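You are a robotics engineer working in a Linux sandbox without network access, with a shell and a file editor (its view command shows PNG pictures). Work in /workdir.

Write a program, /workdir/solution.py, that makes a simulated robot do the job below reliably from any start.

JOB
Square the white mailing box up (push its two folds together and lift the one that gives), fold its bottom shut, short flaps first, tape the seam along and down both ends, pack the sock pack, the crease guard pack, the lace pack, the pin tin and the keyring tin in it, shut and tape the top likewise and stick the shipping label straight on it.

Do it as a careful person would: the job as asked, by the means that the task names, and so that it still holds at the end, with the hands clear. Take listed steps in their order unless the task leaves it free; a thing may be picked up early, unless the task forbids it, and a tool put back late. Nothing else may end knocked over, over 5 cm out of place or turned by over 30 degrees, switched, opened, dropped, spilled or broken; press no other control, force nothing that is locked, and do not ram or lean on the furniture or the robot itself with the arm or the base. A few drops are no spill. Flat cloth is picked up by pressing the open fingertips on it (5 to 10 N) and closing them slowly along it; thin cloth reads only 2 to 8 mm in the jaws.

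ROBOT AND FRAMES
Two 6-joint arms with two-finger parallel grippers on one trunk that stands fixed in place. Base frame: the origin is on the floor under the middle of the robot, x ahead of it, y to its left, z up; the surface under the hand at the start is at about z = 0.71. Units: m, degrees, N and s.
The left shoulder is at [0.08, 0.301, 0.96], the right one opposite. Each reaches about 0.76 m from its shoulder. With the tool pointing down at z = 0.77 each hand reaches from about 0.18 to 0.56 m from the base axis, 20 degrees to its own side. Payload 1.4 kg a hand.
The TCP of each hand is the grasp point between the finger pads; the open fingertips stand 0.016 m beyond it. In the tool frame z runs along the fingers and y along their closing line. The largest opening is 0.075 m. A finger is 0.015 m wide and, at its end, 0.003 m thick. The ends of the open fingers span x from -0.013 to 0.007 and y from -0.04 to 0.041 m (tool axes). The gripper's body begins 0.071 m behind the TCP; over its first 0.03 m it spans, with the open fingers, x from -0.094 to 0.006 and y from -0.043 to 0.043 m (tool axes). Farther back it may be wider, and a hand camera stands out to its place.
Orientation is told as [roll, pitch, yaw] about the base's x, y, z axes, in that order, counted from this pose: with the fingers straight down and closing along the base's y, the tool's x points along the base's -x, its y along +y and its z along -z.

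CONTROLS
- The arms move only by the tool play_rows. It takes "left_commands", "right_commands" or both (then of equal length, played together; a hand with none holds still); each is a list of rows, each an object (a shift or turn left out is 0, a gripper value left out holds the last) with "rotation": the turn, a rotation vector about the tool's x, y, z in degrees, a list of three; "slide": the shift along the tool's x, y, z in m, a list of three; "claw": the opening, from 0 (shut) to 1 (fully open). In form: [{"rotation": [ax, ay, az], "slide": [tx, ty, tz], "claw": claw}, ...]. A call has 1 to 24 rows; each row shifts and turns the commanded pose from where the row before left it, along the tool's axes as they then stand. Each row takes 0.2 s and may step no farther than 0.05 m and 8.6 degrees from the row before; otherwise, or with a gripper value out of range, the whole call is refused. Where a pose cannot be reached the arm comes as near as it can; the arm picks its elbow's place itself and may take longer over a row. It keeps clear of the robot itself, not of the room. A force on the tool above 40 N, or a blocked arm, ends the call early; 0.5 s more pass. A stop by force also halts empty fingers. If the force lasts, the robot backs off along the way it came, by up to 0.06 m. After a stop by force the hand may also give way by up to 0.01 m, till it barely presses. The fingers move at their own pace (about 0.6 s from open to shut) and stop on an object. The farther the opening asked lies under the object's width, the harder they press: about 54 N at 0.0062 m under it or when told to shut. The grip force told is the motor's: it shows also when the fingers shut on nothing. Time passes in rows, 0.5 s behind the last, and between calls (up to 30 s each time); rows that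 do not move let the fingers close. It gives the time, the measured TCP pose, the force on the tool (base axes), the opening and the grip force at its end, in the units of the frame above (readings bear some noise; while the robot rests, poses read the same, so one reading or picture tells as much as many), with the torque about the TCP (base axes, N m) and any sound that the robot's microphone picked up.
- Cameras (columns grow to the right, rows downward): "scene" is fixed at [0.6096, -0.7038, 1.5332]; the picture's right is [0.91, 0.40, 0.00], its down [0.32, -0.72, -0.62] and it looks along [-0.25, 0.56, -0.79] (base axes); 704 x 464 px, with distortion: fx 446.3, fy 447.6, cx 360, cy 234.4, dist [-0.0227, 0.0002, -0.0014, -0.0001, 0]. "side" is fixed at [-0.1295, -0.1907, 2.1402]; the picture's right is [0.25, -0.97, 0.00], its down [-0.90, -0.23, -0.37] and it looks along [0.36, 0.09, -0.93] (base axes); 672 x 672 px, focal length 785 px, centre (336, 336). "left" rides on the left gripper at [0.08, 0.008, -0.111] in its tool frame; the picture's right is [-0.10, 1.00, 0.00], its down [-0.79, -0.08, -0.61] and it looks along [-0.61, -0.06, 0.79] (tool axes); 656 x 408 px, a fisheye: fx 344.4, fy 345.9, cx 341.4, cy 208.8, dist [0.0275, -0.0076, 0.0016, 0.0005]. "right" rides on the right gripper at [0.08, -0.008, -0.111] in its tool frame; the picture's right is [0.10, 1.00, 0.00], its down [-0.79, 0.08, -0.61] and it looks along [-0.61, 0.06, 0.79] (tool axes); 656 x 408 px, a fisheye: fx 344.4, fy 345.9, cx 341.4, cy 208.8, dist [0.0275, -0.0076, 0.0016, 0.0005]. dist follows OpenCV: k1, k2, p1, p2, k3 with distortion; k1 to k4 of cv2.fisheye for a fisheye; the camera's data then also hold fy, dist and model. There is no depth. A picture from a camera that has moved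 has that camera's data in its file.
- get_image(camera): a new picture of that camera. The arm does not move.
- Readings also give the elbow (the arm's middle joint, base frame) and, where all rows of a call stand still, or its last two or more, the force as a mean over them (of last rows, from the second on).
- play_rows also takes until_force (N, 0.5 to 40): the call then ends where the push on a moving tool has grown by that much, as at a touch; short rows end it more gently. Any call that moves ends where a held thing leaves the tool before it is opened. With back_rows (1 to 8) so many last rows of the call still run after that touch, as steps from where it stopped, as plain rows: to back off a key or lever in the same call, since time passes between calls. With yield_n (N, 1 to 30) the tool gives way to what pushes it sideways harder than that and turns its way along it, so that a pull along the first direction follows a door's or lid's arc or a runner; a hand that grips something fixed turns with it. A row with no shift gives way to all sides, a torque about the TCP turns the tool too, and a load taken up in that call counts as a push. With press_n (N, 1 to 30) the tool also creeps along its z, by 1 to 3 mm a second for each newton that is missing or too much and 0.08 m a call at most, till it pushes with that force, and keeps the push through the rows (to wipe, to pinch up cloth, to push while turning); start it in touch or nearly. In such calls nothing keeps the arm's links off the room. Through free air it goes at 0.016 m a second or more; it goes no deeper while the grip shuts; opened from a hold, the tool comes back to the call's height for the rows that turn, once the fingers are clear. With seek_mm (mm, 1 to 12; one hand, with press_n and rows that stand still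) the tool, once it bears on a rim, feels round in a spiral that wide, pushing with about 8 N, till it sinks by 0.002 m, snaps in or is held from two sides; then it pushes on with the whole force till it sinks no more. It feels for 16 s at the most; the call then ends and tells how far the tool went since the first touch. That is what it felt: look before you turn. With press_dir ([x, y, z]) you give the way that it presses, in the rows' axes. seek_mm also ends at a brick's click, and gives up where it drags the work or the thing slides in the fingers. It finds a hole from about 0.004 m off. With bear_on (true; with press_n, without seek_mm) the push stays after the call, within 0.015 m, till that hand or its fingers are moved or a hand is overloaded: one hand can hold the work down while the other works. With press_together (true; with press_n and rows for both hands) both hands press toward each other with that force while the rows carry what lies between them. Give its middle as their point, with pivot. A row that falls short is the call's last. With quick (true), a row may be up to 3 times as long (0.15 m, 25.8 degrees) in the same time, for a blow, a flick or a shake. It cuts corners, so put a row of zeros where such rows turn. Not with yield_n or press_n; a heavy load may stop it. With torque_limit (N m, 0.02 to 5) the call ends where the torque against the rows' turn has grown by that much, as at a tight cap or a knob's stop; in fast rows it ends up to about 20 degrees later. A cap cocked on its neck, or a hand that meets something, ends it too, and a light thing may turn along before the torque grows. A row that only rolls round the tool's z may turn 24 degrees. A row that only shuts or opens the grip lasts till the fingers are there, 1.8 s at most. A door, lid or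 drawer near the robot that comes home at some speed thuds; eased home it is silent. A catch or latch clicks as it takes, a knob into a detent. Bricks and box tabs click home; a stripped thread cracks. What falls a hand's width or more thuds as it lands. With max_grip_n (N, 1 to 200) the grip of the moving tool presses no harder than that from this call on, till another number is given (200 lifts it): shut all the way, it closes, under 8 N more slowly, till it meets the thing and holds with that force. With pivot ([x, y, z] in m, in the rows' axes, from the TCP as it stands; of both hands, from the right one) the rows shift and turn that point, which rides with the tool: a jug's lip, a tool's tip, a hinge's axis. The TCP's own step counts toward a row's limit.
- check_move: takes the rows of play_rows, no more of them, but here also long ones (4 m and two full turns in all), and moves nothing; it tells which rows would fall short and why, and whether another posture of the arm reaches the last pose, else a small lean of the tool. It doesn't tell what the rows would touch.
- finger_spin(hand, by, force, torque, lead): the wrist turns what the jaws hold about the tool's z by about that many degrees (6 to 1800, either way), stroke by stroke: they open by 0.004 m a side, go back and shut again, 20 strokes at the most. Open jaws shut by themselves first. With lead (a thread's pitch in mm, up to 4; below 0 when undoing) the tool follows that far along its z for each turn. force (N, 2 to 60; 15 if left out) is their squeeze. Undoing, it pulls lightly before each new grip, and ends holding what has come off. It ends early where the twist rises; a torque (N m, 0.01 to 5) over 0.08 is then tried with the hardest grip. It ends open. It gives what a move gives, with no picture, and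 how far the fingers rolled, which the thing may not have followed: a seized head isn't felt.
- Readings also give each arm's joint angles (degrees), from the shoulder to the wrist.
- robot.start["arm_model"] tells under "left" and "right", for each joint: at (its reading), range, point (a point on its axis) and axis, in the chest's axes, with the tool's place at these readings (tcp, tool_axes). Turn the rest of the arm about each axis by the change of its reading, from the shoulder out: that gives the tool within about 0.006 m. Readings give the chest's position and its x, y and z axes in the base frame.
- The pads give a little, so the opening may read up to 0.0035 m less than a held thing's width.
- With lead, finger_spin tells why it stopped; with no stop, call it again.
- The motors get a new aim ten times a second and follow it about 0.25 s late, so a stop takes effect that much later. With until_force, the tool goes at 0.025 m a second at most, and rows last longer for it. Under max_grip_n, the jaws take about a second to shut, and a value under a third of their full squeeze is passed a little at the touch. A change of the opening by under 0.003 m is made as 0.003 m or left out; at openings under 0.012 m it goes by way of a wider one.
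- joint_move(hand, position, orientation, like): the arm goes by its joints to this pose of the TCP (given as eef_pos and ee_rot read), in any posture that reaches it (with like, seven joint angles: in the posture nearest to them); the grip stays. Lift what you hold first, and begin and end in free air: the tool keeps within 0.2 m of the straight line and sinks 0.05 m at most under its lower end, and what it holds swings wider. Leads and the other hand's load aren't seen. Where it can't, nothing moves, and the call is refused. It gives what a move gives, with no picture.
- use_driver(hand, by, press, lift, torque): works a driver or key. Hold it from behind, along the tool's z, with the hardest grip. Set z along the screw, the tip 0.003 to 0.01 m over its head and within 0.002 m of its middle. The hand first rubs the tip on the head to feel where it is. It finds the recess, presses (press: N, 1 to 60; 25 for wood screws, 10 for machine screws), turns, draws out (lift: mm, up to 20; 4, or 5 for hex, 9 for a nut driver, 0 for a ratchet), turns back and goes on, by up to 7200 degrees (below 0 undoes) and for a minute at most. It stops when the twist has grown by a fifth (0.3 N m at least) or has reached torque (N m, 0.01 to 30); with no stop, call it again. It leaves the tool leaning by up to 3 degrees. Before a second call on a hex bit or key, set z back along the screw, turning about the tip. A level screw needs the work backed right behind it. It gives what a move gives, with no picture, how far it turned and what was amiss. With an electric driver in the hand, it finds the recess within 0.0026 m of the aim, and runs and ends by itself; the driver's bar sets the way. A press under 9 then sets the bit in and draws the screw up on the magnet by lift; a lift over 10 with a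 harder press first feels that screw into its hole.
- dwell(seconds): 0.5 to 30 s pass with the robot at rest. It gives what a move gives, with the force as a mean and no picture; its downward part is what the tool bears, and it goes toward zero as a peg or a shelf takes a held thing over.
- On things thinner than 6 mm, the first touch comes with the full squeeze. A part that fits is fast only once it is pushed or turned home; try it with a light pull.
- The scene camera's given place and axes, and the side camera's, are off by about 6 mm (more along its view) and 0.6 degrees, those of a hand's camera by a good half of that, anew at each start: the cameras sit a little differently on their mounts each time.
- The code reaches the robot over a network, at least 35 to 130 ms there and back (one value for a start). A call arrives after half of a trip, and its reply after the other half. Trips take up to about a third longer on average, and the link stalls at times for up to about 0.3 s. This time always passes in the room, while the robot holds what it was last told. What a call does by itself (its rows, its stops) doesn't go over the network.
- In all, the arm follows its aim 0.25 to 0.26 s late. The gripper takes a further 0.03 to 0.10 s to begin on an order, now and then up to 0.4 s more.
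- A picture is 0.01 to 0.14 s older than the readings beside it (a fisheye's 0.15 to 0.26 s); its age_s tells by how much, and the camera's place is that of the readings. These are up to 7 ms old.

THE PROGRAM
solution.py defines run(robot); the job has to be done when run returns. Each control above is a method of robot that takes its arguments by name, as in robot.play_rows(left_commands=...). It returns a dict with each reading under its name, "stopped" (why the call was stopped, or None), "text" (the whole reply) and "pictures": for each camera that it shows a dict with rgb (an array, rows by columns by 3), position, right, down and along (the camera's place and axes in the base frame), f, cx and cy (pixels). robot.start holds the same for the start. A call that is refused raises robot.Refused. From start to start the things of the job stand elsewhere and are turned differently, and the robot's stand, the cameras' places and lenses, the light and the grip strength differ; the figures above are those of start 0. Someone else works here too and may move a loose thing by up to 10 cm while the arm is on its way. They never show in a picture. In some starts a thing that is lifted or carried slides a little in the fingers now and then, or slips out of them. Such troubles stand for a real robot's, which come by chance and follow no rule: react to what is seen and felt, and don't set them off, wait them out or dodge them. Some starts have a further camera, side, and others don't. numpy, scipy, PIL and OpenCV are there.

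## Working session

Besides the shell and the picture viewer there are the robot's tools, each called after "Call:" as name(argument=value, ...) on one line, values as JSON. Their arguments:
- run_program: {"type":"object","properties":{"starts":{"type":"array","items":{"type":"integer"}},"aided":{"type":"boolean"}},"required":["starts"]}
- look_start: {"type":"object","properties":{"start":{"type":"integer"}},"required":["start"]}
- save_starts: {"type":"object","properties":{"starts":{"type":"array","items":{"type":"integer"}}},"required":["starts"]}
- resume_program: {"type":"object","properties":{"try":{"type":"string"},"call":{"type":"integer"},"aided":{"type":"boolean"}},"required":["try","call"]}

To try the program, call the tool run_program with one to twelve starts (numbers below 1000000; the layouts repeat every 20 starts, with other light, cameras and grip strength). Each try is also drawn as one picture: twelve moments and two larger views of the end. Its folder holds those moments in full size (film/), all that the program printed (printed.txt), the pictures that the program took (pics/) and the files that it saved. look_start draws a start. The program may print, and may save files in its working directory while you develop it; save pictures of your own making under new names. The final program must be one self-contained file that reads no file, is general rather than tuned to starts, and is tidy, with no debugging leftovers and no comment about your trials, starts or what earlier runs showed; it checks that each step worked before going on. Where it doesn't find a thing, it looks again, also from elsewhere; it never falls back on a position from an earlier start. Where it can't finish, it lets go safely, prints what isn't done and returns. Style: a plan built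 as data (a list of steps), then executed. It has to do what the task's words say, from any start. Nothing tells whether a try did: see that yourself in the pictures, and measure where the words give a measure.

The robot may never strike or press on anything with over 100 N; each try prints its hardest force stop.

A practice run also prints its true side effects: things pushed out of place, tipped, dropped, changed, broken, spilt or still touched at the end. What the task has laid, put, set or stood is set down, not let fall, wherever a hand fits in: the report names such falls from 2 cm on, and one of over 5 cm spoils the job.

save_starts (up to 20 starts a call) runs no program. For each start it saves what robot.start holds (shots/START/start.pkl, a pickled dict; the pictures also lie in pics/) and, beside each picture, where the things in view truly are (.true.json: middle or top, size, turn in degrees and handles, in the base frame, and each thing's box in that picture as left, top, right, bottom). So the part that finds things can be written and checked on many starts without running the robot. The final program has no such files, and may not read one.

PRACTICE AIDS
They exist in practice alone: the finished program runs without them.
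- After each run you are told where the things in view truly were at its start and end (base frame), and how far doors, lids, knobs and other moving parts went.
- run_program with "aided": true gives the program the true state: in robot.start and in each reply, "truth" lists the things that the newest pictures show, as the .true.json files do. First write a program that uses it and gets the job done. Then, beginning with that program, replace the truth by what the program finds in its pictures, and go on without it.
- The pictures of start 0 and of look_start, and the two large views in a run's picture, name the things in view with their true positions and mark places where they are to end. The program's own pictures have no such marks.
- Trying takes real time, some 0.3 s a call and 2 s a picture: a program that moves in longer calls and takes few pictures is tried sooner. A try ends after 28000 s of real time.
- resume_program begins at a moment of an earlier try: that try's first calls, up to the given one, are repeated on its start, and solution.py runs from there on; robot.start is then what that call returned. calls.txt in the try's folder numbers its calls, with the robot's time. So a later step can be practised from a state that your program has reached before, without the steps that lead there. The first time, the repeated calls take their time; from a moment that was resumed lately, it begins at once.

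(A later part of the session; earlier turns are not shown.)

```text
truly, parts that move: white mailing box left bottom flap turns from 90 (shut) to 0 (open) degrees: 0 at the start, 0 to 0 on the way, 0 at the end; white mailing box front bottom flap turns from 90 (shut) to 0 (open) degrees: 0 at the start, 0 to 0 on the way, 0 at the end; white mailing box left wall turns from 90 (shut) to 0 (open) degrees: 2 at the start, 2 to 2 on the way, 2 at the end; white mailing box back bottom flap turns from 90 (shut) to 0 (open) degrees: 0 at the start, 0 to 0 on the way, 0 at the end; white mailing box back wall turns from 90 (shut) to 0 (open) degrees: 178 at the start, 178 to 178 on the way, 178 at the end; white mailing box left top flap turns from 90 (shut) to 0 (open) degrees: 0 at the start, 0 to 0.2 on the way, 0.2 at the end; white mailing box front top flap turns from 90 (shut) to 0 (open) degrees: 0 at the start, 0 to 0.1 on the way, 0.1 at the end; white mailing box right bottom flap turns from 90 (shut) to 0 (open) degrees: -0 at the start, -0 to -0 on the way, 0 at the end
== MARK find_the_things_on_the_table#0 call 0 time 0.0 cpu 0
== MARK draw_the_flat_box_to_the_work_spot#0 call 34 time 53.9 cpu 4
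    found box 0.314 -0.138 0.717 yaw 75.7 cor 178 top [ 1.  -0.2 -0. ] 0,-0,0,0 0,-0,0,0 off 17 mm 7.4 deg
== MARK draw_the_flat_box_to_the_work_spot#1 call 53 time 80.3 cpu 5
    found box 0.344 -0.153 0.717 yaw 88.6 cor 178 top [ 1. -0. -0.] 0,-0,0,0 0,0,0,0 off 17 mm 5.4 deg
== MARK draw_the_flat_box_to_the_work_spot#2 call 72 time 103.0 cpu 6
    found box 0.312 -0.138 0.717 yaw 78.2 cor 178 top [ 1.  -0.2 -0. ] 0,-0,0,0 0,0,0,0 off 18 mm 5.0 deg
== MARK draw_the_flat_box_to_the_work_spot#3 call 91 time 125.3 cpu 6
    found box 0.344 -0.154 0.717 yaw 88.5 cor 178 top [ 1. -0. -0.] 0,-0,0,0 0,0,0,0 off 17 mm 5.4 deg
STOPPED could not draw the flat box to the work spot
== MARK stopped call 110 time 147.4 cpu 7

start 115: the program ran to its end; ended at 955 s after 574 calls; force stops 0; side effects: sock pack was let fall 4 cm into its place; picture: runs/085_start115/film.png
truly, at the start (base frame, m): white mailing box middle [0.433, -0.039, 0.712], turned -100.0 degrees; sock pack middle [0.332, 0.197, 0.735], turned 95.0 degrees; white mailing box inside top [0.389, -0.032, 0.798], turned -100.0 degrees; crease guard pack middle [0.427, 0.201, 0.733], turned 95.0 degrees; lace pack middle [0.517, 0.205, 0.729], turned 95.0 degrees; pin tin middle [0.36, 0.32, 0.729], turned 95.0 degrees; keyring tin middle [0.475, 0.326, 0.727], turned 95.0 degrees; shipping label middle [0.467, -0.559, 0.791], turned -96.0 degrees; white mailing box back bottom flap middle [0.312, -0.191, 0.722], turned to 0.0 degrees (shut 90.0, open 0.0); white mailing box front bottom flap middle [0.341, -0.023, 0.712], turned to 0.0 degrees (shut 90.0, open 0.0); white mailing box left bottom flap middle [0.35, 0.011, 0.719], turned to 0.0 degrees (shut 90.0, open 0.0); white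 mailing box back wall middle [0.404, -0.207, 0.722], turned to 178.0 degrees (shut 90.0, open 0.0); white mailing box left wall middle [0.439, -0.005, 0.719], turned to 2.0 degrees (shut 90.0, open 0.0); white mailing box back top flap middle [0.497, -0.222, 0.722], turned to 0.0 degrees (shut 90.0, open 0.0); white mailing box front top flap middle [0.526, -0.055, 0.712], turned to 0.0 degrees (shut 90.0, open 0.0); red t-shirt middle [0.573, 0.579, 0.75], its own corners (two of the hem, then the upper outer ends) [[0.655, 0.534, 0.716], [0.487, 0.51, 0.726], [0.51, 0.566, 0.715], [0.61, 0.579, 0.715]], the middle of its top edge [0.487, 0.639, 0.72], 19% lying open
truly, at the end (base frame, m): white mailing box middle [0.442, -0.021, 0.762], turned -92.0 degrees; sock pack middle [0.345, 0.009, 0.736], turned 86.0 degrees; white mailing box inside top [0.356, -0.018, 0.718], turned -92.0 degrees; crease guard pack middle [0.423, 0.218, 0.733], turned 91.0 degrees; lace pack middle [0.517, 0.205, 0.729], turned 95.0 degrees; pin tin middle [0.36, 0.321, 0.729], turned 95.0 degrees; keyring tin middle [0.475, 0.327, 0.727], turned 95.0 degrees; shipping label middle [0.467, -0.559, 0.791], turned -96.0 degrees; prize board middle [0.422, 0.251, 0.713], turned 95.0 degrees; white mailing box left top flap middle [0.36, 0.1, 0.852], turned to 1.5 degrees (shut 90.0, open 0.0); white mailing box left wall middle [0.36, 0.101, 0.762], turned to 87.7 degrees (shut 90.0, open 0.0); white mailing box left bottom flap middle [0.36, 0.057, 0.716], turned to 89.9 degrees (shut 90.0, open 0.0); white mailing box front top flap middle [0.442, -0.021, 0.856], turned to 0.7 degrees (shut 90.0, open 0.0); red t-shirt middle [0.573, 0.579, 0.75], its own corners (two of the hem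, then the upper outer ends) [[0.655, 0.534, 0.716], [0.487, 0.51, 0.726], [0.51, 0.566, 0.715], [0.61, 0.579, 0.715]], the middle of its top edge [0.487, 0.639, 0.72], 19% lying open; white mailing box front bottom flap middle [0.399, -0.019, 0.712], turned to 90.1 degrees (shut 90.0, open 0.0); red tape gun middle [0.481, -0.411, 0.745], turned -10.0 degrees
truly, parts that move: white mailing box back bottom flap turns from 90 (shut) to 0 (open) degrees: 0 at the start, -0.6 to 90.4 on the way, 90.1 at the end; white mailing box front bottom flap turns from 90 (shut) to 0 (open) degrees: 0 at the start, -0.6 to 90.3 on the way, 90.1 at the end; white mailing box left bottom flap turns from 90 (shut) to 0 (open) degrees: 0 at the start, 0 to 149.9 on the way, 89.9 at the end; white mailing box back wall turns from 90 (shut) to 0 (open) degrees: 178 at the start, 45 to 178 on the way, 92.3 at the end; white mailing box left wall turns from 90 (shut) to 0 (open) degrees: 2 at the start, 2 to 135 on the way, 87.7 at the end; white mailing box back top flap turns from 90 (shut) to 0 (open) degrees: 0 at the start, -1.5 to 0.8 on the way, 0.5 at the end; white mailing box front top flap turns from 90 (shut) to 0 (open) degrees: 0 at the start, 0 to 1.4 on the way, 0.7 at the end; white mailing box right bottom flap turns from 90 (shut) to 0 (open) degrees: -0 at the start, -0 to 158.3 on the way, 90.7 at the end
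4,90,90 1,-0,0,0 off 2 mm 0.7 deg
== MARK tip_the_box_on_its_side#1 call 471 time 785.4 cpu 73
    found box 0.353 -0.023 0.798 yaw 84.7 cor 88 top [-1.   0.1  0. ] 90,93,90,90 1,-0,1,0 off 12 mm 3.3 deg
== MARK turn_the_box_top_up#0 call 490 time 823.8 cpu 83
    found box 0.356 -0.021 0.762 yaw 87.8 cor 92 top [-0.  0.  1.] 1,-0,0,1 90,91,90,90 off 10 mm 0.3 deg
== MARK pack_the_sock_pack#0 call 513 time 869.8 cpu 94
  !! 538 907.2 play_rows {'stopped in row 8 (left hand)': 'the arm was blocked (hand on something outside); the commanded pose is now the measured one'} stopped in row 8 (left hand): the arm was blocked (hand on something outside); the commanded pose is now the measured one
    laid 0.051 [-0.384  2.162 -0.084]
    found sock pack 0.345 0.009 0.736 yaw 86.0 off 19 mm 0.3 deg
== MARK pack_the_crease_guard_pack#0 call 548 time 919.4 cpu 97
    packing crease guard pack [-73.1   2.    0.7  -0.   -0.1   0.1  -7.1   0.1  -0.3  26.3] -2.36
pack the crease guard pack: no way to take the crease guard pack and lay it in the box
    found crease guard pack 0.423 0.218 0.733 yaw 91.0 off 17 mm 4.0 deg
== MARK pack_the_crease_guard_pack#1 call 554 time 932.4 cpu 100
    packing crease guard pack [-73.1   2.    0.7  -0.   -0.1   0.1  -7.1   0.1  -0.3  26.3] -2.36
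pack the crease guard pack: no way to take the crease guard pack and lay it in the box
    found crease guard pack 0.423 0.218 0.733 yaw 91.0 off 0 mm 0.0 deg
== MARK pack_the_crease_guard_pack#2 call 559 time 938.4 cpu 102
    packing crease guard pack [-73.1   2.    0.7  -0.   -0.1   0.1  -7.1   0.1  -0.3  26.3] -2.36
pack the crease guard pack: no way to take the crease guard pack and lay it in the box
    found crease guard pack 0.423 0.218 0.733 yaw 91.0 off 0 mm 0.0 deg
== MARK pack_the_crease_guard_pack#3 call 564 time 944.0 cpu 103
    packing crease guard pack [-73.1   2.    0.7  -0.   -0.1   0.1  -7.1   0.1  -0.3  26.3] -2.36
pack the crease guard pack: no way to take the crease guard pack and lay it in the box
    found crease guard pack 0.423 0.218 0.733 yaw 91.0 off 0 mm 0.0 deg
== MARK pack_the_crease_guard_pack#4 call 569 time 949.6 cpu 104
    packing crease guard pack [-73.1   2.    0.7  -0.   -0.1   0.1  -7.1   0.1  -0.3  26.3] -2.36
pack the crease guard pack: no way to take the crease guard pack and lay it in the box
    found crease guard pack 0.423 0.218 0.733 yaw 91.0 off 0 mm 0.0 deg
STOPPED could not pack the crease guard pack
== MARK stopped call 574 time 955.2 cpu 106

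start 117: the program ran to its end; ended at 953 s after 558 calls; force stops 0; side effects: tape gun is still touched; picture: runs/085_start117/film.png
truly, at the start (base frame, m): white mailing box middle [0.481, 0.078, 0.712], turned -84.0 degrees; sock pack middle [0.595, 0.42, 0.735], turned -90.0 degrees; white mailing box inside top [0.437, 0.074, 0.798], turned -84.0 degrees; crease guard pack middle [0.5, 0.425, 0.733], turned -90.0 degrees; lace pack middle [0.41, 0.43, 0.729], turned -90.0 degrees; pin tin middle [0.555, 0.3, 0.729], turned -90.0 degrees; keyring tin middle [0.44, 0.305, 0.727], turned -90.0 degrees; shipping label middle [0.524, -0.465, 0.791], turned -95.0 degrees; label feeder middle [0.55, -0.467, 0.753], turned -95.0 degrees; tan work board middle [0.526, -0.393, 0.713], turned -95.0 degrees; red tape gun middle [0.531, -0.318, 0.745], turned -5.0 degrees; white mailing box right bottom flap middle [0.411, -0.135, 0.715], turned to -0.0 degrees (shut 90.0, open 0.0); white mailing box right wall middle [0.501, -0.126, 0.715], turned to 2.0 degrees (shut 90.0, open 0.0); white mailing box back bottom flap middle [0.404, -0.1, 0.722], turned to 0.0 degrees (shut 90.0, open 0.0); white mailing box back wall middle [0.497, -0.091, 0.722], turned to 178.0 degrees (shut 90.0, open 0.0); prize board middle [0.5, 0.375, 0.713], turned -90.0 degrees
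truly, at the end (base frame, m): white mailing box middle [0.329, -0.007, 0.846], turned -86.0 degrees; sock pack middle [0.595, 0.42, 0.735], turned -90.0 degrees; white mailing box inside top [0.416, -0.001, 0.891], turned -86.0 degrees; crease guard pack middle [0.5, 0.425, 0.733], turned -90.0 degrees; lace pack middle [0.41, 0.43, 0.729], turned -90.0 degrees; pin tin middle [0.555, 0.3, 0.729], turned -90.0 degrees; keyring tin middle [0.44, 0.305, 0.727], turned -90.0 degrees; shipping label middle [0.524, -0.465, 0.791], turned -95.0 degrees; white mailing box right bottom flap middle [0.422, -0.083, 0.893], turned to 90.3 degrees (shut 90.0, open 0.0); red tape gun middle [0.32, 0.091, 0.978], turned -108.0 degrees; white mailing box right wall middle [0.424, -0.126, 0.846], turned to 87.8 degrees (shut 90.0, open 0.0); white mailing box left wall middle [0.408, 0.117, 0.846], turned to 87.8 degrees (shut 90.0, open 0.0); white mailing box left bottom flap middle [0.409, 0.074, 0.893], turned to 90.8 degrees (shut 90.0, open 0.0); white mailing box front bottom flap middle [0.372, -0.004, 0.897], turned to 90.3 degrees (shut 90.0, open 0.0); white mailing box back bottom flap middle [0.46, -0.004, 0.897], turned to 90.2 degrees (shut 90.0, open 0.0); white mailing box left top flap middle [0.408, 0.117, 0.757], turned to 0.0 degrees (shut 90.0, open 0.0)
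truly, parts that move: white mailing box right bottom flap turns from 90 (shut) to 0 (open) degrees: -0 at the start, -0.1 to 148.8 on the way, 90.3 at the end; white mailing box right wall turns from 90 (shut) to 0 (open) degrees: 2 at the start, 2 to 135 on the way, 87.8 at the end; white mailing box back bottom flap turns from 90 (shut) to 0 (open) degrees: 0 at the start, -0.9 to 90.3 on the way, 90.2 at the end; white mailing box back wall turns from 90 (shut) to 0 (open) degrees: 178 at the start, 45 to 178 on the way, 92.2 at the end; white mailing box left bottom flap turns from 90 (shut) to 0 (open) degrees: 0 at the start, 0 to 149.2 on the way, 90.8 at the end; white mailing box front bottom flap turns from 90 (shut) to 0 (open) degrees: 0 at the start, -1 to 90.3 on the way, 90.3 at the end; white mailing box left wall turns from 90 (shut) to 0 (open) degrees: 2 at the start, 2 to 135 on the way, 87.8 at the end; white mailing box left top flap turns from 90 (shut) to 0 (open) degrees: 0 at the start, 0 to 0 on the way, 0 at the end
the_bottom_seam#1 call 282 time 471.6 cpu 41
    grip left [-1. -4. -9.] 107
  !! 314 526.5 play_rows {'heard': 'snap'} None
tape the bottom seam: the tape gun ran off the box
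    found box 0.403 0.008 0.847 yaw 102.4 cor 88 top [ 0. -0. -1.] 91,91,90,90 0,-0,0,0 off 23 mm 8.8 deg
== MARK put_the_tape_gun_back#0 call 336 time 565.2 cpu 48
    grip left [ 1.  2. -6.] 79
    grip right [-0. -2. -9.] 1
    found tape gun 0.573 -0.313 0.745 yaw -5.0 off 5 mm 0.0 deg
== MARK set_the_box_on_the_work_spot#0 call 365 time 627.0 cpu 55
    found box 0.417 -0.004 0.846 yaw 95.4 cor 88 top [-0.  0. -1.] 91,90,90,90 -0,-0,0,0 off 2 mm 1.7 deg
== MARK take_the_tape_gun#0 call 388 time 665.8 cpu 62
    found tape gun 0.573 -0.313 0.745 yaw -5.0 off 0 mm 0.0 deg
    grip right [-1.  1. -7.] 82
== MARK tape_the_bottom_seam#2 call 419 time 719.7 cpu 67
    grip left [-0.  2. -7.] 82
    moved box 0.420 0.026 0.846 yaw 104.2 cor 88 top [-0. -0. -1.] 91,90,90,90 -0,-0,1,0
tape the bottom seam: the box has been moved
  !! 431 737.5 play_rows {'right hand out of reach, approached as far as the arm can': 'row 1 (row 1: the arm would meet the other arm; short by 0.012 m and 1.0 degrees)'} None
  !! 435 740.9 play_rows {'right hand out of reach, approached as far as the arm can': 'row 1 (row 1: the arm would meet the other arm; short by 0.01 m and 1.0 degrees)'} None
    found box 0.416 0.055 0.846 yaw 104.6 cor 88 top [-0. -0. -1.] 91,90,90,90 -0,-0,1,0 off 29 mm 0.4 deg
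== MARK put_the_tape_gun_back#0 call 444 time 761.0 cpu 74
    grip left [ 1.  2. -8.] 83
    grip right [ 2. -1. -8.] 1
    found tape gun 0.571 -0.310 0.745 yaw -5.0 off 3 mm 0.0 deg
== MARK set_the_box_on_the_work_spot#0 call 476 time 821.7 cpu 79
    found box 0.416 -0.004 0.847 yaw 93.8 cor 88 top [ 0. -0. -1.] 91,90,90,90 0,-0,1,0 off 1 mm 0.3 deg
== MARK take_the_tape_gun#0 call 498 time 854.5 cpu 83
    found tape gun 0.571 -0.310 0.745 yaw -5.0 off 0 mm 0.0 deg
    grip right [ 3. -1. -6.] 76
== MARK tape_the_bottom_seam#3 call 534 time 916.6 cpu 89
    grip left [ 0.  1. -4.] 75
tape the bottom seam: the left hand cannot reach where it has to go
  !! 549 936.8 play_rows {'right hand out of reach, approached as far as the arm can': 'row 4 (row 4: the arm would meet the other arm; short by 0.01 m and 0.0 degrees)'} None
    found box 0.416 -0.004 0.846 yaw 93.8 cor 88 top [ 0. -0. -1.] 91,90,90,90 0,-0,1,0 off 0 mm 0.1 deg
STOPPED could not tape the bottom seam
== MARK stopped call 558 time 952.3 cpu 94
```

```bash
cd /workdir && ls runs | tail -13 && ls runs/085_start101 && du -sh runs state && df -h . | tail -1 && for s in 107 110 112 117; do echo "#### $s"; cut -c1-170 runs/085_start$s/printed.txt | awk '/tack_the_bottom|take_the_tape/{f=1} f' | head -42; done
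```

```text
084_start112
085_start101
085_start102
085_start103
085_start105
085_start106
085_start107
085_start109
085_start110
085_start112
085_start113
085_start115
085_start117
calls.txt
film
film.png
looks.log
notes.txt
pics
printed.txt
solution.py
2.6G	runs
9.8G	state
/dev/vda        252G   14G   68G  18% /
#### 107
== MARK take_the_tape_gun#0 call 347 time 560.0 cpu 58
    found tape gun 0.539 -0.463 0.745 yaw 0.0 off 0 mm 0.0 deg
    grip right [  1.  -2. -13.] 72
== MARK tack_the_bottom_flaps_down#0 call 382 time 620.0 cpu 61
    grip left [-0. -4. -8.] 91
  !! 420 684.6 play_rows {'heard': 'snap'} None
    found box 0.403 0.000 0.849 yaw 96.1 cor 88 top [ 0.  0. -1.] 90,90,90,90 0,0,-1,-1 off 2 mm 0.2 deg
== MARK tape_the_bottom_seam#0 call 428 time 697.6 cpu 65
    grip left [ 1. -2. -9.] 92
  !! 458 749.9 play_rows {'heard': 'snap, rip'} None
  !! 464 760.3 play_rows {'heard': 'snap'} None
tape the bottom seam: the tape gun ran off the box
    found box 0.396 -0.003 0.849 yaw 96.6 cor 88 top [ 0.  0. -1.] 90,90,90,90 0,0,-1,-1 off 7 mm 0.5 deg
== MARK tape_the_bottom_seam#1 call 487 time 796.6 cpu 71
    grip left [-2.  0. -6.] 79
  !! 515 848.6 play_rows {'heard': 'snap'} None
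tape the bottom seam: the tape was not cut
    found box 0.392 -0.001 0.849 yaw 99.2 cor 88 top [ 0.  0. -1.] 90,90,90,90 0,0,-1,-1 off 4 mm 2.6 deg
== MARK put_the_tape_gun_back#0 call 550 time 909.3 cpu 79
    grip left [  3.   3. -12.] 74
    grip right [ -2.  -2. -12.] 2
    found tape gun 0.542 -0.466 0.745 yaw 0.0 off 4 mm 0.0 deg
== MARK set_the_box_on_the_work_spot#0 call 584 time 976.6 cpu 86
    found box 0.418 -0.006 0.849 yaw 95.2 cor 88 top [ 0.  0. -1.] 90,90,90,90 0,0,-1,-1 off 4 mm 1.5 deg
== MARK take_the_tape_gun#0 call 606 time 1011.1 cpu 91
    found tape gun 0.542 -0.466 0.745 yaw 0.0 off 0 mm 0.0 deg
  !! 625 1044.0 play_rows {'stopped in row 24 (right hand)': 'the arm was blocked; the commanded pose is now the measured one'} stopped in row 24 (right hand): the arm wa
take the tape gun: a move was cut short (stopped in row 24 (right hand): the arm was blocked; the commanded pose is now the measured one)
== MARK take_the_tape_gun#1 call 629 time 1049.0 cpu 94
  !! 635 1056.8 play_rows {'stopped in row 3 (right hand)': 'the arm was blocked; the commanded pose is now the measured one'} stopped in row 3 (right hand): the arm was 
  !! 638 1060.7 play_rows {'stopped in row 4 (right hand)': 'the arm was blocked; the commanded pose is now the measured one'} stopped in row 4 (right hand): the arm was 
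    grip right [-10.  -2. -19.] 63
== MARK tape_the_bottom_seam#2 call 653 time 1089.7 cpu 97
    grip left [ 4.  3. -9.] 62
tape the bottom seam: the tape gun ran off the box
  !! 684 1149.1 play_rows {'heard': 'snap'} None
    found box 0.328 0.007 0.846 yaw 136.3 cor 88 top [ 0. -0. -1.] 90,90,90,90 0,1,-1,-1 off 91 mm 41.2 deg
== MARK put_the_tape_gun_back#0 call 688 time 1150.7 cpu 105
    grip left [ -0.   5. -11.] 74
    grip right [  0.  -2. -11.] 2
    found tape gun 0.542 -0.462 0.745 yaw 0.0 off 3 mm 0.0 deg
== MARK set_the_box_on_the_work_spot#0 call 722 time 1217.8 cpu 110
#### 110
== MARK take_the_tape_gun#0 call 235 time 374.1 cpu 32
    found tape gun 0.460 -0.487 0.745 yaw -2.0 off 0 mm 0.0 deg
    grip right [  2.   1. -12.] 78
== MARK tack_the_bottom_flaps_down#0 call 270 time 431.0 cpu 35
    grip left [ -0.   1. -15.] 92
tack the bottom flaps down: the tape was not cut
    found box 0.370 -0.048 0.846 yaw 91.1 cor 88 top [-0. -0. -1.] 90,90,53,53 0,0,0,0 off 6 mm 2.1 deg
== MARK tack_the_bottom_flaps_down#1 call 319 time 512.1 cpu 42
    grip left [  1.  -1. -16.] 93
tack the bottom flaps down: the tape was not cut
    found box 0.340 -0.056 0.846 yaw 80.9 cor 88 top [ 0. -0. -1.] 90,90,53,53 0,0,0,0 off 31 mm 10.2 deg
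== MARK put_the_tape_gun_back#0 call 365 time 586.2 cpu 47
    grip left [ -1.   4. -17.] 82
    grip right [ -3.  -3. -24.] 8
    found tape gun 0.462 -0.489 0.745 yaw -4.0 off 3 mm 2.0 deg
== MARK set_the_box_on_the_work_spot#0 call 401 time 655.1 cpu 54
    found box 0.369 -0.046 0.846 yaw 91.5 cor 88 top [ 0. -0. -1.] 90,90,53,53 0,0,0,0 off 4 mm 1.6 deg
== MARK take_the_tape_gun#0 call 423 time 688.8 cpu 59
    found tape gun 0.462 -0.489 0.745 yaw -4.0 off 0 mm 0.0 deg
    grip right [ 2.  1. -8.] 78
== MARK tack_the_bottom_flaps_down#2 call 460 time 748.4 cpu 61
    grip left [ -1.  -0. -14.] 90
  !! 491 804.9 play_rows {'heard': 'snap'} None
    found box 0.372 -0.046 0.846 yaw 92.5 cor 88 top [ 0. -0. -1.] 90,90,90,90 0,0,0,0 off 3 mm 1.0 deg
== MARK tape_the_bottom_seam#0 call 499 time 816.7 cpu 68
    grip left [  0.  -1. -14.] 91
  !! 529 868.1 play_rows {'heard': 'snap'} None
tape the bottom seam: the tape was not cut
    found box 0.369 -0.044 0.846 yaw 94.5 cor 88 top [-0. -0. -1.] 90,90,90,90 0,0,0,0 off 4 mm 2.1 deg
== MARK tape_the_bottom_seam#1 call 560 time 917.4 cpu 76
    grip left [  0.   0. -12.] 90
tape the bottom seam: the tape gun ran off the box
  !! 590 973.0 play_rows {'heard': 'snap'} None
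    found box 0.346 -0.034 0.846 yaw 103.9 cor 88 top [ 0. -0. -1.] 90,90,90,90 0,0,0,0 off 25 mm 9.3 deg
== MARK put_the_tape_gun_back#0 call 597 time 985.5 cpu 84
  !! 602 1002.6 play_rows {'stopped in row 3 (left hand)': 'the arm was blocked; the commanded pose is now the measured one'} stopped in row 3 (left hand): the arm was bl
  !! 605 1006.5 play_rows {'stopped in row 5 (left hand)': 'the arm was blocked; the commanded pose is now the measured one'} stopped in row 5 (left hand): the arm was bl
  !! 608 1010.5 play_rows {'stopped in row 5 (left hand)': 'the arm was blocked; the commanded pose is now the measured one'} stopped in row 5 (left hand): the arm was bl
    grip left [  0.   3. -18.] 69
    grip right [  2.  -3. -17.] 3
  !! 634 1059.1 play_rows {'stopped in row 1 (right hand)': 'the force on the tool passed its limit at 40 N (the readings are from after the stop); the commanded pose is 
    found tape gun 0.466 -0.490 0.745 yaw -2.0 off 7 mm 0.0 deg
#### 112
== MARK take_the_tape_gun#0 call 335 time 550.3 cpu 47
    found tape gun 0.340 -0.283 0.745 yaw 0.0 off 0 mm 0.0 deg
    grip right [-11.   2. -14.] 73
== MARK tack_the_bottom_flaps_down#0 call 365 time 605.6 cpu 52
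    grip left [  1.   0. -11.] 84
  !! 398 664.9 play_rows {'heard': 'snap'} None
    found box 0.346 -0.065 0.846 yaw 89.6 cor 88 top [-0. -0. -1.] 90,90,90,90 0,-0,0,0 off 2 mm 0.2 deg
== MARK tape_the_bottom_seam#0 call 406 time 677.5 cpu 59
    grip left [  0.  -1. -12.] 85
  !! 437 731.0 play_rows {'heard': 'snap'} None
tape the bottom seam: the tape gun ran off the box
    found box 0.306 -0.045 0.846 yaw 107.0 cor 88 top [ 0.  0. -1.] 90,90,90,90 0,-0,0,0 off 46 mm 17.4 deg
== MARK put_the_tape_gun_back#0 call 461 time 768.0 cpu 64
    grip left [  0.   1. -14.] 86
    grip right [  7.  -4. -15.] 7
  !! 489 828.6 play_rows {'right hand out of reach, approached as far as the arm can': "row 3 (row 3: the arm would meet the robot's body; short by 0.003 m and 0.0 degree
    found tape gun 0.343 -0.284 0.745 yaw 1.0 off 4 mm 1.0 deg
== MARK set_the_box_on_the_work_spot#0 call 498 time 839.5 cpu 71
    found box 0.339 -0.062 0.846 yaw 89.6 cor 88 top [-0. -0. -1.] 90,90,90,90 0,-0,0,0 off 6 mm 1.5 deg
== MARK take_the_tape_gun#0 call 519 time 871.8 cpu 76
    found tape gun 0.343 -0.284 0.745 yaw 1.0 off 0 mm 0.0 deg
    grip right [14.  0. -4.] 84
== MARK tape_the_bottom_seam#1 call 551 time 931.6 cpu 81
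    grip left [ -2.   3. -10.] 85
tape the bottom seam: the tape gun ran off the box
  !! 580 982.4 play_rows {'heard': 'snap'} None
    found box 0.297 -0.057 0.846 yaw 100.5 cor 88 top [ 0.  0. -1.] 90,90,90,90 0,1,0,0 off 42 mm 11.3 deg
== MARK put_the_tape_gun_back#0 call 586 time 990.8 cpu 88
    grip left [ -4.   2. -11.] 72
    grip right [ -0.  -4. -15.] 3
  !! 612 1045.3 play_rows {'stopped in row 1 (right hand)': 'the force on the tool passed its limit at 40 N (the readings are from after the stop); the commanded pose is 
    found tape gun 0.343 -0.287 0.745 yaw 0.0 off 5 mm 0.0 deg
== MARK set_the_box_on_the_work_spot#0 call 619 time 1053.7 cpu 95
    moved box 0.277 -0.074 0.846 yaw 81.9 cor 88 top [-0. -0. -1.] 90,90,90,90 0,2,0,0
set the box on the work spot: the box has been moved
    found box 0.277 -0.074 0.846 yaw 82.0 cor 88 top [-0. -0. -1.] 90,90,90,90 0,2,0,0 off 0 mm 0.2 deg
== MARK set_the_box_on_the_work_spot#1 call 639 time 1078.3 cpu 96
    found box 0.343 -0.063 0.846 yaw 89.2 cor 88 top [ 0. -0. -1.] 90,90,90,90 0,1,0,0 off 4 mm 1.1 deg
== MARK take_the_tape_gun#0 call 662 time 1117.7 cpu 104
    found tape gun 0.343 -0.287 0.745 yaw 0.0 off 0 mm 0.0 deg
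    grip right [-14.  -1. -15.] 84
== MARK tape_the_bottom_seam#2 call 698 time 1183.6 cpu 109
#### 117
== MARK take_the_tape_gun#0 call 187 time 309.5 cpu 27
    found tape gun 0.568 -0.311 0.745 yaw -5.0 off 0 mm 0.0 deg
    grip right [ -2.  -1. -10.] 77
== MARK tack_the_bottom_flaps_down#0 call 217 time 363.5 cpu 29
    grip left [ 2.  0. -5.] 90
  !! 250 419.7 play_rows {'heard': 'snap'} None
    found box 0.424 -0.003 0.846 yaw 93.1 cor 88 top [-0. -0. -1.] 91,91,90,90 0,-0,1,0 off 0 mm 0.2 deg
== MARK tape_the_bottom_seam#0 call 258 time 430.9 cpu 35
    grip left [ 1. -2. -8.] 91
tape the bottom seam: the left hand cannot reach where it has to go
  !! 273 456.1 play_rows {'right hand out of reach, approached as far as the arm can': 'row 4 (row 4: the arm would meet the other arm; short by 0.006 m and 0.0 degrees)'
    found box 0.425 -0.001 0.846 yaw 93.6 cor 88 top [ 0. -0. -1.] 91,91,90,90 0,-0,0,0 off 3 mm 0.5 deg
== MARK tape_the_bottom_seam#1 call 282 time 471.6 cpu 41
    grip left [-1. -4. -9.] 107
  !! 314 526.5 play_rows {'heard': 'snap'} None
tape the bottom seam: the tape gun ran off the box
    found box 0.403 0.008 0.847 yaw 102.4 cor 88 top [ 0. -0. -1.] 91,91,90,90 0,-0,0,0 off 23 mm 8.8 deg
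== MARK put_the_tape_gun_back#0 call 336 time 565.2 cpu 48
    grip left [ 1.  2. -6.] 79
    grip right [-0. -2. -9.] 1
    found tape gun 0.573 -0.313 0.745 yaw -5.0 off 5 mm 0.0 deg
== MARK set_the_box_on_the_work_spot#0 call 365 time 627.0 cpu 55
    found box 0.417 -0.004 0.846 yaw 95.4 cor 88 top [-0.  0. -1.] 91,90,90,90 -0,-0,0,0 off 2 mm 1.7 deg
== MARK take_the_tape_gun#0 call 388 time 665.8 cpu 62
    found tape gun 0.573 -0.313 0.745 yaw -5.0 off 0 mm 0.0 deg
    grip right [-1.  1. -7.] 82
== MARK tape_the_bottom_seam#2 call 419 time 719.7 cpu 67
    grip left [-0.  2. -7.] 82
    moved box 0.420 0.026 0.846 yaw 104.2 cor 88 top [-0. -0. -1.] 91,90,90,90 -0,-0,1,0
tape the bottom seam: the box has been moved
  !! 431 737.5 play_rows {'right hand out of reach, approached as far as the arm can': 'row 1 (row 1: the arm would meet the other arm; short by 0.012 m and 1.0 degrees)'
  !! 435 740.9 play_rows {'right hand out of reach, approached as far as the arm can': 'row 1 (row 1: the arm would meet the other arm; short by 0.01 m and 1.0 degrees)'}
    found box 0.416 0.055 0.846 yaw 104.6 cor 88 top [-0. -0. -1.] 91,90,90,90 -0,-0,1,0 off 29 mm 0.4 deg
== MARK put_the_tape_gun_back#0 call 444 time 761.0 cpu 74
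    grip left [ 1.  2. -8.] 83
    grip right [ 2. -1. -8.] 1
    found tape gun 0.571 -0.310 0.745 yaw -5.0 off 3 mm 0.0 deg
== MARK set_the_box_on_the_work_spot#0 call 476 time 821.7 cpu 79
    found box 0.416 -0.004 0.847 yaw 93.8 cor 88 top [ 0. -0. -1.] 91,90,90,90 0,-0,1,0 off 1 mm 0.3 deg
== MARK take_the_tape_gun#0 call 498 time 854.5 cpu 83
    found tape gun 0.571 -0.310 0.745 yaw -5.0 off 0 mm 0.0 deg
    grip right [ 3. -1. -6.] 76
```

```bash
cd /workdir && cat src/65_tape.py src/50_moves.py
```

```text
# ---------------------------------------------------------------- the tape gun

# The gun's axes: the origin is in the middle of the roll, x points from the handle to the head, z is up when it lies.
ROLLER, ROLLER_RADIUS, BLADE = vec(0.105, -0.0608, 0), 0.012, vec(0.094, -0.034, 0)
GUN_CENTRE, GUN_WEIGHT = vec(-0.01, -0.012, 0), 4.3
TAPING_GRIP = Pose((-0.17, -0.028, 0), tool_axes(0, -60, 0) @ rz(180))
GUN_BALLS = np.array([(0.03 * cos(a), 0.03 * sin(a), 0, 0.03) for a in range(0, 360, 60)]
                     + [(0.1, -0.055, z, 0.018) for z in (-0.012, 0.012)] + [(0.07, -0.045, 0, 0.025)])
GUN_PARTS = [*(Block(Pose(R=rz(angle)), (0.102, 0.042, 0.056)) for angle in (0, 45, 90, 135)),
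             block_between((-0.19, -0.04, -0.029), (-0.04, -0.016, 0.017)), block_between((0.04, -0.075, -0.029), (0.12, -0.02, 0.028))]


def gun_grip(bench, hand):
    """Where the gun lies near the robot, the right hand leans farther, so that its camera clears the trunk."""
    cramped = np.interp(bench.homes[GUN].p[0], (0.335, 0.375), (1, 0))
    return TAPING_GRIP if hand == 'left' else Pose((-0.1, -0.028, 0.008 * cramped), tool_axes(0, 10 + 7 * cramped, 0))


def grip_handle(bench, hand, pose):
    body = bench.body
    body.settle([hand])
    body.move({hand: pose}, step=0.015)
    body.grip([hand], 0)
    if not 0.016 < body.arms[hand].width < 0.027:
        raise Failed('the handle of the tape gun is not in the hand')
    bench.load(OTHER[hand], None)
    bench.load(hand, Load(GUN, gun_grip(bench, hand), 0.023, GUN_BALLS, GUN_WEIGHT, GUN_CENTRE, ROLLER))


def take_gun(bench):
    find(bench, GUN)
    grip = bench.things[GUN].pose @ gun_grip(bench, 'right')
    bench.travel({'right': grip @ Pose(-0.06 * Z)}, claw=0.05)
    confirm(bench, GUN)
    grip_handle(bench, 'right', grip)
    bench.body.move({'right': grip.shifted(0.09 * Z)}, step=0.012)
    bench.keep_hold('right')


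def put_gun_back(bench):
    body, home = bench.body, bench.homes[GUN]
    bench.travel({'right': (home @ bench.loads['right'].grip).shifted(0.09 * Z)}, rest=2)
    look_at_grip(bench, 'right')
    grip = home @ bench.loads['right'].grip
    body.move({'right': grip.shifted(0.012 * Z)}, step=0.015)
    body.settle(['right'], 0.003)
    body.move({'right': grip}, step=0.004)
    bench.load('right', None)
    bench.things[GUN] = bench.things[GUN].at(home)
    body.stay(['right'], rest=2)
    body.grip(['right'], 0.05)
    body.move({'right': grip @ Pose(-0.07 * Z)}, step=0.015)


def meeting_place(bench):
    """A pose of the gun, in free air, in which both hands can hold its handle."""
    blocks = bench.obstacles()

    def poses(rows):
        return Pose(rows[..., :3], rz(rows[..., 3]) @ ry(rows[..., 4]) @ rx(rows[..., 5]))

    def score(rows):
        gun, margins = poses(rows[:, None]), []
        for hand in HANDS:
            q = bench.body.arms[hand].roughly(gun @ gun_grip(bench, hand) @ Pose([0 * Z, -0.06 * Z]))
            margins += [joint_margin(q) / 20, bench.balls(hand, q, 0.05).clear_of(blocks) / 0.05]
        return np.minimum(np.min(margins, axis=(0, 2)), 1) + sin(rows[:, 4]) / 10 - (rows[:, 2] - 1) / 2

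    best, margin = search(score, (0.3, -0.25, 0.95, -180, -30, -180), (0.6, 0.25, 1.25, 180, 80, 180), count=400)
    note('meet', best, margin, verbose=1) #DEV
    return poses(best)


def pass_gun(bench, taker):
    body, giver = bench.body, OTHER[taker]
    bench.retire([taker])
    bench.travel({giver: meeting_place(bench) @ bench.loads[giver].grip})
    body.settle([giver])
    look_at_grip(bench, giver)
    grip = body.pose(giver) @ bench.loads[giver].grip.inverse() @ gun_grip(bench, taker)
    bench.travel({taker: grip @ Pose(-0.06 * Z)}, claw=0.06)
    grip_handle(bench, taker, grip)
    body.stay(HANDS, claw={giver: 0.06, taker: 0}, rest=4)
    body.move({giver: body.goal(giver) @ Pose(-0.06 * Z)}, step=0.015)
    bench.keep_hold(taker)
    bench.retire([giver])


def fetch_gun(bench):
    """Only the right hand reaches the gun, and only the left one can pull it along the seam."""
    if not bench.holder(GUN):
        take_gun(bench)
    pass_gun(bench, 'left')


def return_gun(bench):
    if bench.holder(GUN) == 'left':
        pass_gun(bench, 'right')
    if not bench.holder(GUN):
        take_gun(bench)
    put_gun_back(bench)


def gun_is_home(bench):
    return not bench.holder(GUN) and is_near(bench.things[GUN].pose, bench.homes[GUN], 0.03, 12)


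# A leg of a stroke: how far the roller is to the left of the box's middle and above its flaps, by what angle the handle
# goes ahead, and the push to the left and upward. The roller rounds the edges in the air, where a push would throw it off.
END, ON_END, ON_TOP = LENGTH / 2 + CARD, LENGTH / 2 + CARD + ROLLER_RADIUS, ROLLER_RADIUS
DOWN_THE_LEFT_END = [(END, ON_TOP + 0.008, 47, 0, 0), (ON_END + 0.008, 0.004, 52, 0, 0), (ON_END + 0.008, -0.016, 57, 0, 0),
                     (ON_END, -0.018, 57, -0.5, 0)] + [(ON_END, -depth, 57, -4.8, 0) for depth in (0.022, 0.034, 0.046)]
CUTTING = [(ON_END, -0.048, lead, -3.5, 0) for lead in (49, 42, 36, 31)]


def along_the_top(start):
    stops = between(start, END - 0.012, 0.028)
    return ([(start, ON_TOP + 0.01, 43, 0, 0), (start, ON_TOP, 43, 0, -0.5)] + [(along, ON_TOP, 44, 0, -5) for along in stops]
            + [(stops[-1], ON_TOP, 45, 0, -0.5)])


def taping(bench, along, up, lead):
    """The pose of the left hand that holds the gun so."""
    axes = np.column_stack([-Z, -X, Y]) @ rz(lead)
    return bench.box.pose @ Pose(triple(along, 0, DECK + up), axes) @ Pose(-ROLLER) @ bench.loads['left'].grip


def roll_along(bench, legs, until=None):
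    """Run the roller through legs, or till a sound is heard, and steer it along the seam. Gives the leg with that sound.

    The right hand, which bears on the box, pushes back."""
    body, box, arm = bench.body, bench.box, bench.body.arms['left']
    inside, hold, bearing = box.pose.inverse(), body.goal('right'), body.arms['right'].push[2] * Z
    for leg in legs:
        aside = inside(arm.target(arm.contact))[1] - 0.6 * inside(arm.pose(arm.contact))[1]
        path = straight(body.goal('left'), taping(bench, *leg[:3]).shifted(aside * box.pose.axis(1)), 0.008, least=4)
        pushes = stretched([arm.push, leg[3] * box.pose.axis(0) + leg[4] * Z], len(path))
        body.must(body.follow({'left': path, 'right': [hold] * len(path)}, {'left': pushes, 'right': bearing - pushes * (1, 1, 0)}, rest=1))
        note('leg', *(np.array(leg) * (1000, 1000, 1, 1, 1)).round(1), ((inside(arm.pose(arm.contact)) - DECK * Z) * 1000).round(), body.heard, verbose=1) #DEV
        if np.linalg.norm(arm.miss) > 0.03:
            raise Failed('the tape gun ran off the box')
        if until and until in body.heard:
            return leg


def finish_strip(bench, start):
    """Lay tape on the top and down the left end, and cut it there by tipping the blade onto it."""
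    try:
        roll_along(bench, along_the_top(start) + DOWN_THE_LEFT_END)
    except Failed:
        roll_along(bench, DOWN_THE_LEFT_END)
    cut = roll_along(bench, CUTTING, until='snap')
    roll_along(bench, [(*(cut or CUTTING[-1])[:3], 0, 0), (ON_END + 0.03, -0.04, 40, 0, 0)])
    bench.body.withdraw({'right': 0.04 * Z})
    if not cut:
        raise Failed('the tape was not cut')


def tack_seam(bench):
    """A short strip keeps the flaps shut, so that the right hand can leave the seam to the gun."""
    bench.travel({'left': taping(bench, ON_END + 0.04, 0.01, 45)}, rest=2)
    look_at_grip(bench, 'left')
    press_seam(bench, 0.065)
    bench.travel({'left': taping(bench, 0.08, ON_TOP + 0.025, 43)})
    bench.body.settle(['left'], 0.003)
    finish_strip(bench, 0.08)


def tape_seam(bench):
    """One strip from down the right end to down the left one. Only a steep gun gets its roller onto the right end."""
    body, box = bench.body, bench.box
    along, toward = box.pose.axis(0), box.pose.axis(1)
    look_at_grip(bench, 'left')
    lead = next((a for a in range(16, 30) if joint_margin(body.arms['left'].roughly(taping(bench, -ON_END - 0.015, -0.02, a))) > 5), 30)
    depth = np.interp(lead, (20, 30), (0.028, 0.015))
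    onto = [(-ON_END, rise - depth, lead, push, 0) for rise, push in ((0, 0.5), (0, 3.5), (0.002, 4.5), (0.005, 5.2), (0.008, 5.8), (0.011, 6.4))]
    over = [(-ON_END, -0.005, lead + 3, 0.5, 0), (-ON_END - 0.002, ON_TOP, lead + 9, 0, 0), (-END, ON_TOP + 0.009, 39, 0, 0)]
    gun = bench.balls('left', body.arms['left'].roughly(taping(bench, *np.transpose(onto[:1] + over + along_the_top(-0.1)[:6])[:3])))
    spot, weight = partial(touching, box.pose((-0.084, 0.075, DECK)), -Z), (14 if box.top[2] > 0 else 17) * -Z
    bearing = spot(bench.posture('right', spot, [box], leaning(toward, 12, -along), (15, 12, 35), others=gun, push=weight))
    bench.retire(['right'])
    bench.travel({'left': taping(bench, -ON_END - 0.03, -0.015, lead + 6)})
    bench.travel({'right': bearing.shifted(0.025 * Z)}, claw=0)
    confirm(bench, 'box')
    body.move({'left': taping(bench, -ON_END - 0.012, -depth, lead)}, step=0.01)
    body.settle(HANDS, 0.003)
    body.move({'right': bearing}, step=0.008)
    body.move({'right': bearing}, {'right': weight}, rest=1)
    stuck = roll_along(bench, onto, until='rip')
    if not stuck:
        raise Failed('the tape did not stick to the right end')
    roll_along(bench, [(-ON_END, -0.005, lead + 3, stuck[3], 0)] + over)
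    finish_strip(bench, 0.02 - END)


# ---------------------------------------------------------------- the workplace and free moves in it

GUN, FEEDER, BOARDS = 'tape gun', 'label feeder', ('prize board', 'work board')


class Load(NamedTuple):
    """A thing in a hand. The hand's grip, balls that fill the thing, and its two points are told in its own axes."""
    name: str
    grip: Pose
    width: float
    balls: np.ndarray
    weight: float = 0.0
    centre: np.ndarray = 0 * Z
    contact: np.ndarray = 0 * Z


class Bench:
    """The robot with what it knows of its workplace."""

    def __init__(self, body):
        self.body = body
        self.things = {}
        self.homes = {}
        self.loads = dict.fromkeys(HANDS)
        self.taped = self.labelled = False
        self.attempt = 0

    @property
    def box(self):
        return self.things['box']

    @box.setter
    def box(self, box):
        self.things['box'] = box

    def holder(self, name):
        return next((hand for hand, load in self.loads.items() if load and load.name == name), None)

    def load(self, hand, load):
        """From now on the hand carries this load, or none."""
        arm = self.body.arms[hand]
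        target, self.loads[hand] = arm.target, load
        arm.carried, arm.contact = ([(load.grip.inverse()(load.centre), -load.weight * Z)], load.grip.inverse()(load.contact)) if load else ([], TIP)
        arm.goal = arm.solve(target, arm.push)[:6]

    def obstacles(self, *without):
        return ROBOT_BLOCKS + [block for name, thing in self.things.items() if name not in without and not self.holder(name) for block in thing.blocks()]

    def balls(self, hand, q=None, width=None):
        """The arm with what it holds, where it stands unless joint angles are given."""
        arm, load = self.body.arms[hand], self.loads[hand]
        held = load and np.column_stack([load.grip.inverse()(load.balls[:, :3]), load.balls[:, 3]])
        return arm_balls(arm, arm.goal if q is None else q, arm.width if width is None else width, held)

    def route(self, hand, goal, other):
        """A free path of joint angles to `goal`, straight or by way of two detours."""
        start, blocks = self.body.arms[hand].goal, self.obstacles()
        share = np.linspace(0, 1, 31)
        tents = np.array([np.interp(share, (0, 1 / 3, 2 / 3, 1), peak) for peak in ((0, 1, 0, 0), (0, 0, 1, 0))]).T

        def paths(detours):
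            return start + share[:, None] * (goal - start) + tents @ detours.reshape(-1, 2, 6)

        def room(q):
            balls = self.balls(hand, q)
            return np.minimum(balls.clear_of(blocks), balls.apart_from(other) - 0.01)

        first, last = room(np.array([start, goal])) - 0.002
        wanted = np.minimum(0.025, np.minimum(first + 0.06 * share, last + 0.06 * (1 - share)))

        def score(detours):
            q = paths(detours)
            lack = np.maximum(wanted - room(q), np.maximum(-1.5 - joint_margin(q), 0) / 100).clip(0).max(axis=1)
            return -lack - np.abs(detours).mean(axis=1) * 1e-4

        detours = np.zeros(12)
        if score(detours[None])[0] < 0:
            span = np.tile(vec(35, 40, 50, 50, 40, 40), 2)
            detours, best = search(score, -span, span, count=120)
            if best < -0.014:
                raise Failed(f'the {hand} hand finds no free way')
        path = paths(detours)[0]
        effort = np.cumsum(np.r_[0, np.max(np.abs(np.diff(path, axis=0)) / JOINT_PACE, axis=1) + 1e-6])
        at = np.linspace(0, effort[-1], int(np.ceil(effort[-1])) + 1)[1:]
        return np.column_stack([np.interp(at, effort, column) for column in path.T] + [0 * at] * 3)

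    def travel(self, targets, claw=None, rest=0):
        """Bring the hands to poses in free air, together where they stay apart. Fingers shut first and open last."""
        body = self.body
        wanted = {hand: 0 if self.loads[hand] else body.arms[hand].width if claw is None else for_hand(claw, hand) for hand in targets}
        narrow = {hand: min(width, body.arms[hand].width) for hand, width in wanted.items()}
        for hand, width in narrow.items():
            body.arms[hand].width = width
        goals = {hand: body.states(hand, [pose])[0, :6] for hand, pose in targets.items()}
        standing = {hand: self.balls(hand) for hand in HANDS}
        order = sorted(goals, key=lambda hand: -self.balls(hand, goals[hand]).apart_from(standing[OTHER[hand]]))
        paths = {}
        for hand in order:
            paths[hand] = self.route(hand, goals[hand], standing[OTHER[hand]])
            standing[hand] = self.balls(hand, goals[hand])
        turns = [{hand: path} for hand, path in paths.items()]
        if len(paths) == 2:
            left, right = (self.balls(hand, stretched([body.arms[hand].state, *paths[hand]], 30)[:, :6]) for hand in HANDS)
            if left.apart_from(right).min() > min(0.04, standing['left'].apart_from(standing['right']) - 0.002):
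                turns = [paths]
        for moves in turns:
            body.must(body.play(moves, claw=None if claw is None else narrow, rest=rest * (wanted == narrow)))
        if wanted != narrow:
            body.stay(targets, claw=wanted, rest=3)

    def retire(self, hands=HANDS):
        self.travel({hand: placed(hand, *REST) for hand in hands})

    def keep_hold(self, hand):
        """Fails if the fingers show that they no longer have the load."""
        load = self.loads[hand]
        if abs(self.body.arms[hand].width - load.width + 0.001) > 0.006:
            self.load(hand, None)
            raise Failed(f'the {load.name} is not in the {hand} hand')

    def back_off(self):
        """Get the hands out of whatever they touch, keeping what they carry."""
        body = self.body
        for hand, arm in body.arms.items():
            with suppress(Failed):
                if self.loads[hand]:
                    self.keep_hold(hand)
            body.stay([hand], claw=None if self.loads[hand] else max(arm.width + 0.012, 0.03), rest=3)
        for hand in HANDS:
            back = Z if self.loads[hand] else unit(0.3 * Z - body.goal(hand).axis(2))
            for distance in 0.05, 0.025:
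                with suppress(Failed):
                    if self.balls(hand).clear_of(self.obstacles()) < 0.04:
                        body.withdraw({hand: distance * back})

    def posture(self, hand, poses, boxes, axes, freedom, width=0.0, others=None, push=0 * Z):
        """The tool axes that leave the arm most room in `poses(axes)`, which are shared out among some states of the box.

        They differ from `axes` by no more than the angles of `freedom` about the tool's y, x and z. The command for a push
        lies well beyond the true pose, and the robot wants that clear of its trunk too."""
        arm, room = self.body.arms[hand], self.obstacles('box')
        scenes = [box.blocks() for box in boxes]
        others = self.balls(OTHER[hand]) if others is None else others

        def turned(rows):
            return axes @ ry(rows[..., 0]) @ rx(rows[..., 1]) @ rz(rows[..., 2])

        def score(rows):
            q = arm.roughly(poses(turned(rows)[:, None]))
            balls = self.balls(hand, q, width)
            rest = balls.without_tips()
            parts = np.split(rest.centres, len(scenes), axis=1)
            own = np.hstack([Balls(part, rest.radii).clear_of(scene) for part, scene in zip(parts, scenes)])
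            command = q - arm.load(q, push) / STIFFNESS
            margins = (joint_margin(q) / 12, rest.clear_of(room) / 0.02, own / 0.008, balls.apart_from(others) / 0.025,
                       joint_margin(command) / 6, self.balls(hand, command, width).clear_of(ROBOT_BLOCKS) / 0.012 - 0.8)
            return np.minimum(np.min(np.broadcast_arrays(*margins), axis=(0, 2)), 1) - np.hypot(rows[:, 0], rows[:, 1]) / 100 - np.abs(rows[:, 2]) / 1000

        best, margin = search(score, -np.array(freedom), freedom, count=100)
        note('posture', hand, best.round(), margin) #DEV
        if margin < -0.8:
            raise Failed(f'the {hand} hand finds no posture for its work')
        return turned(best)
```

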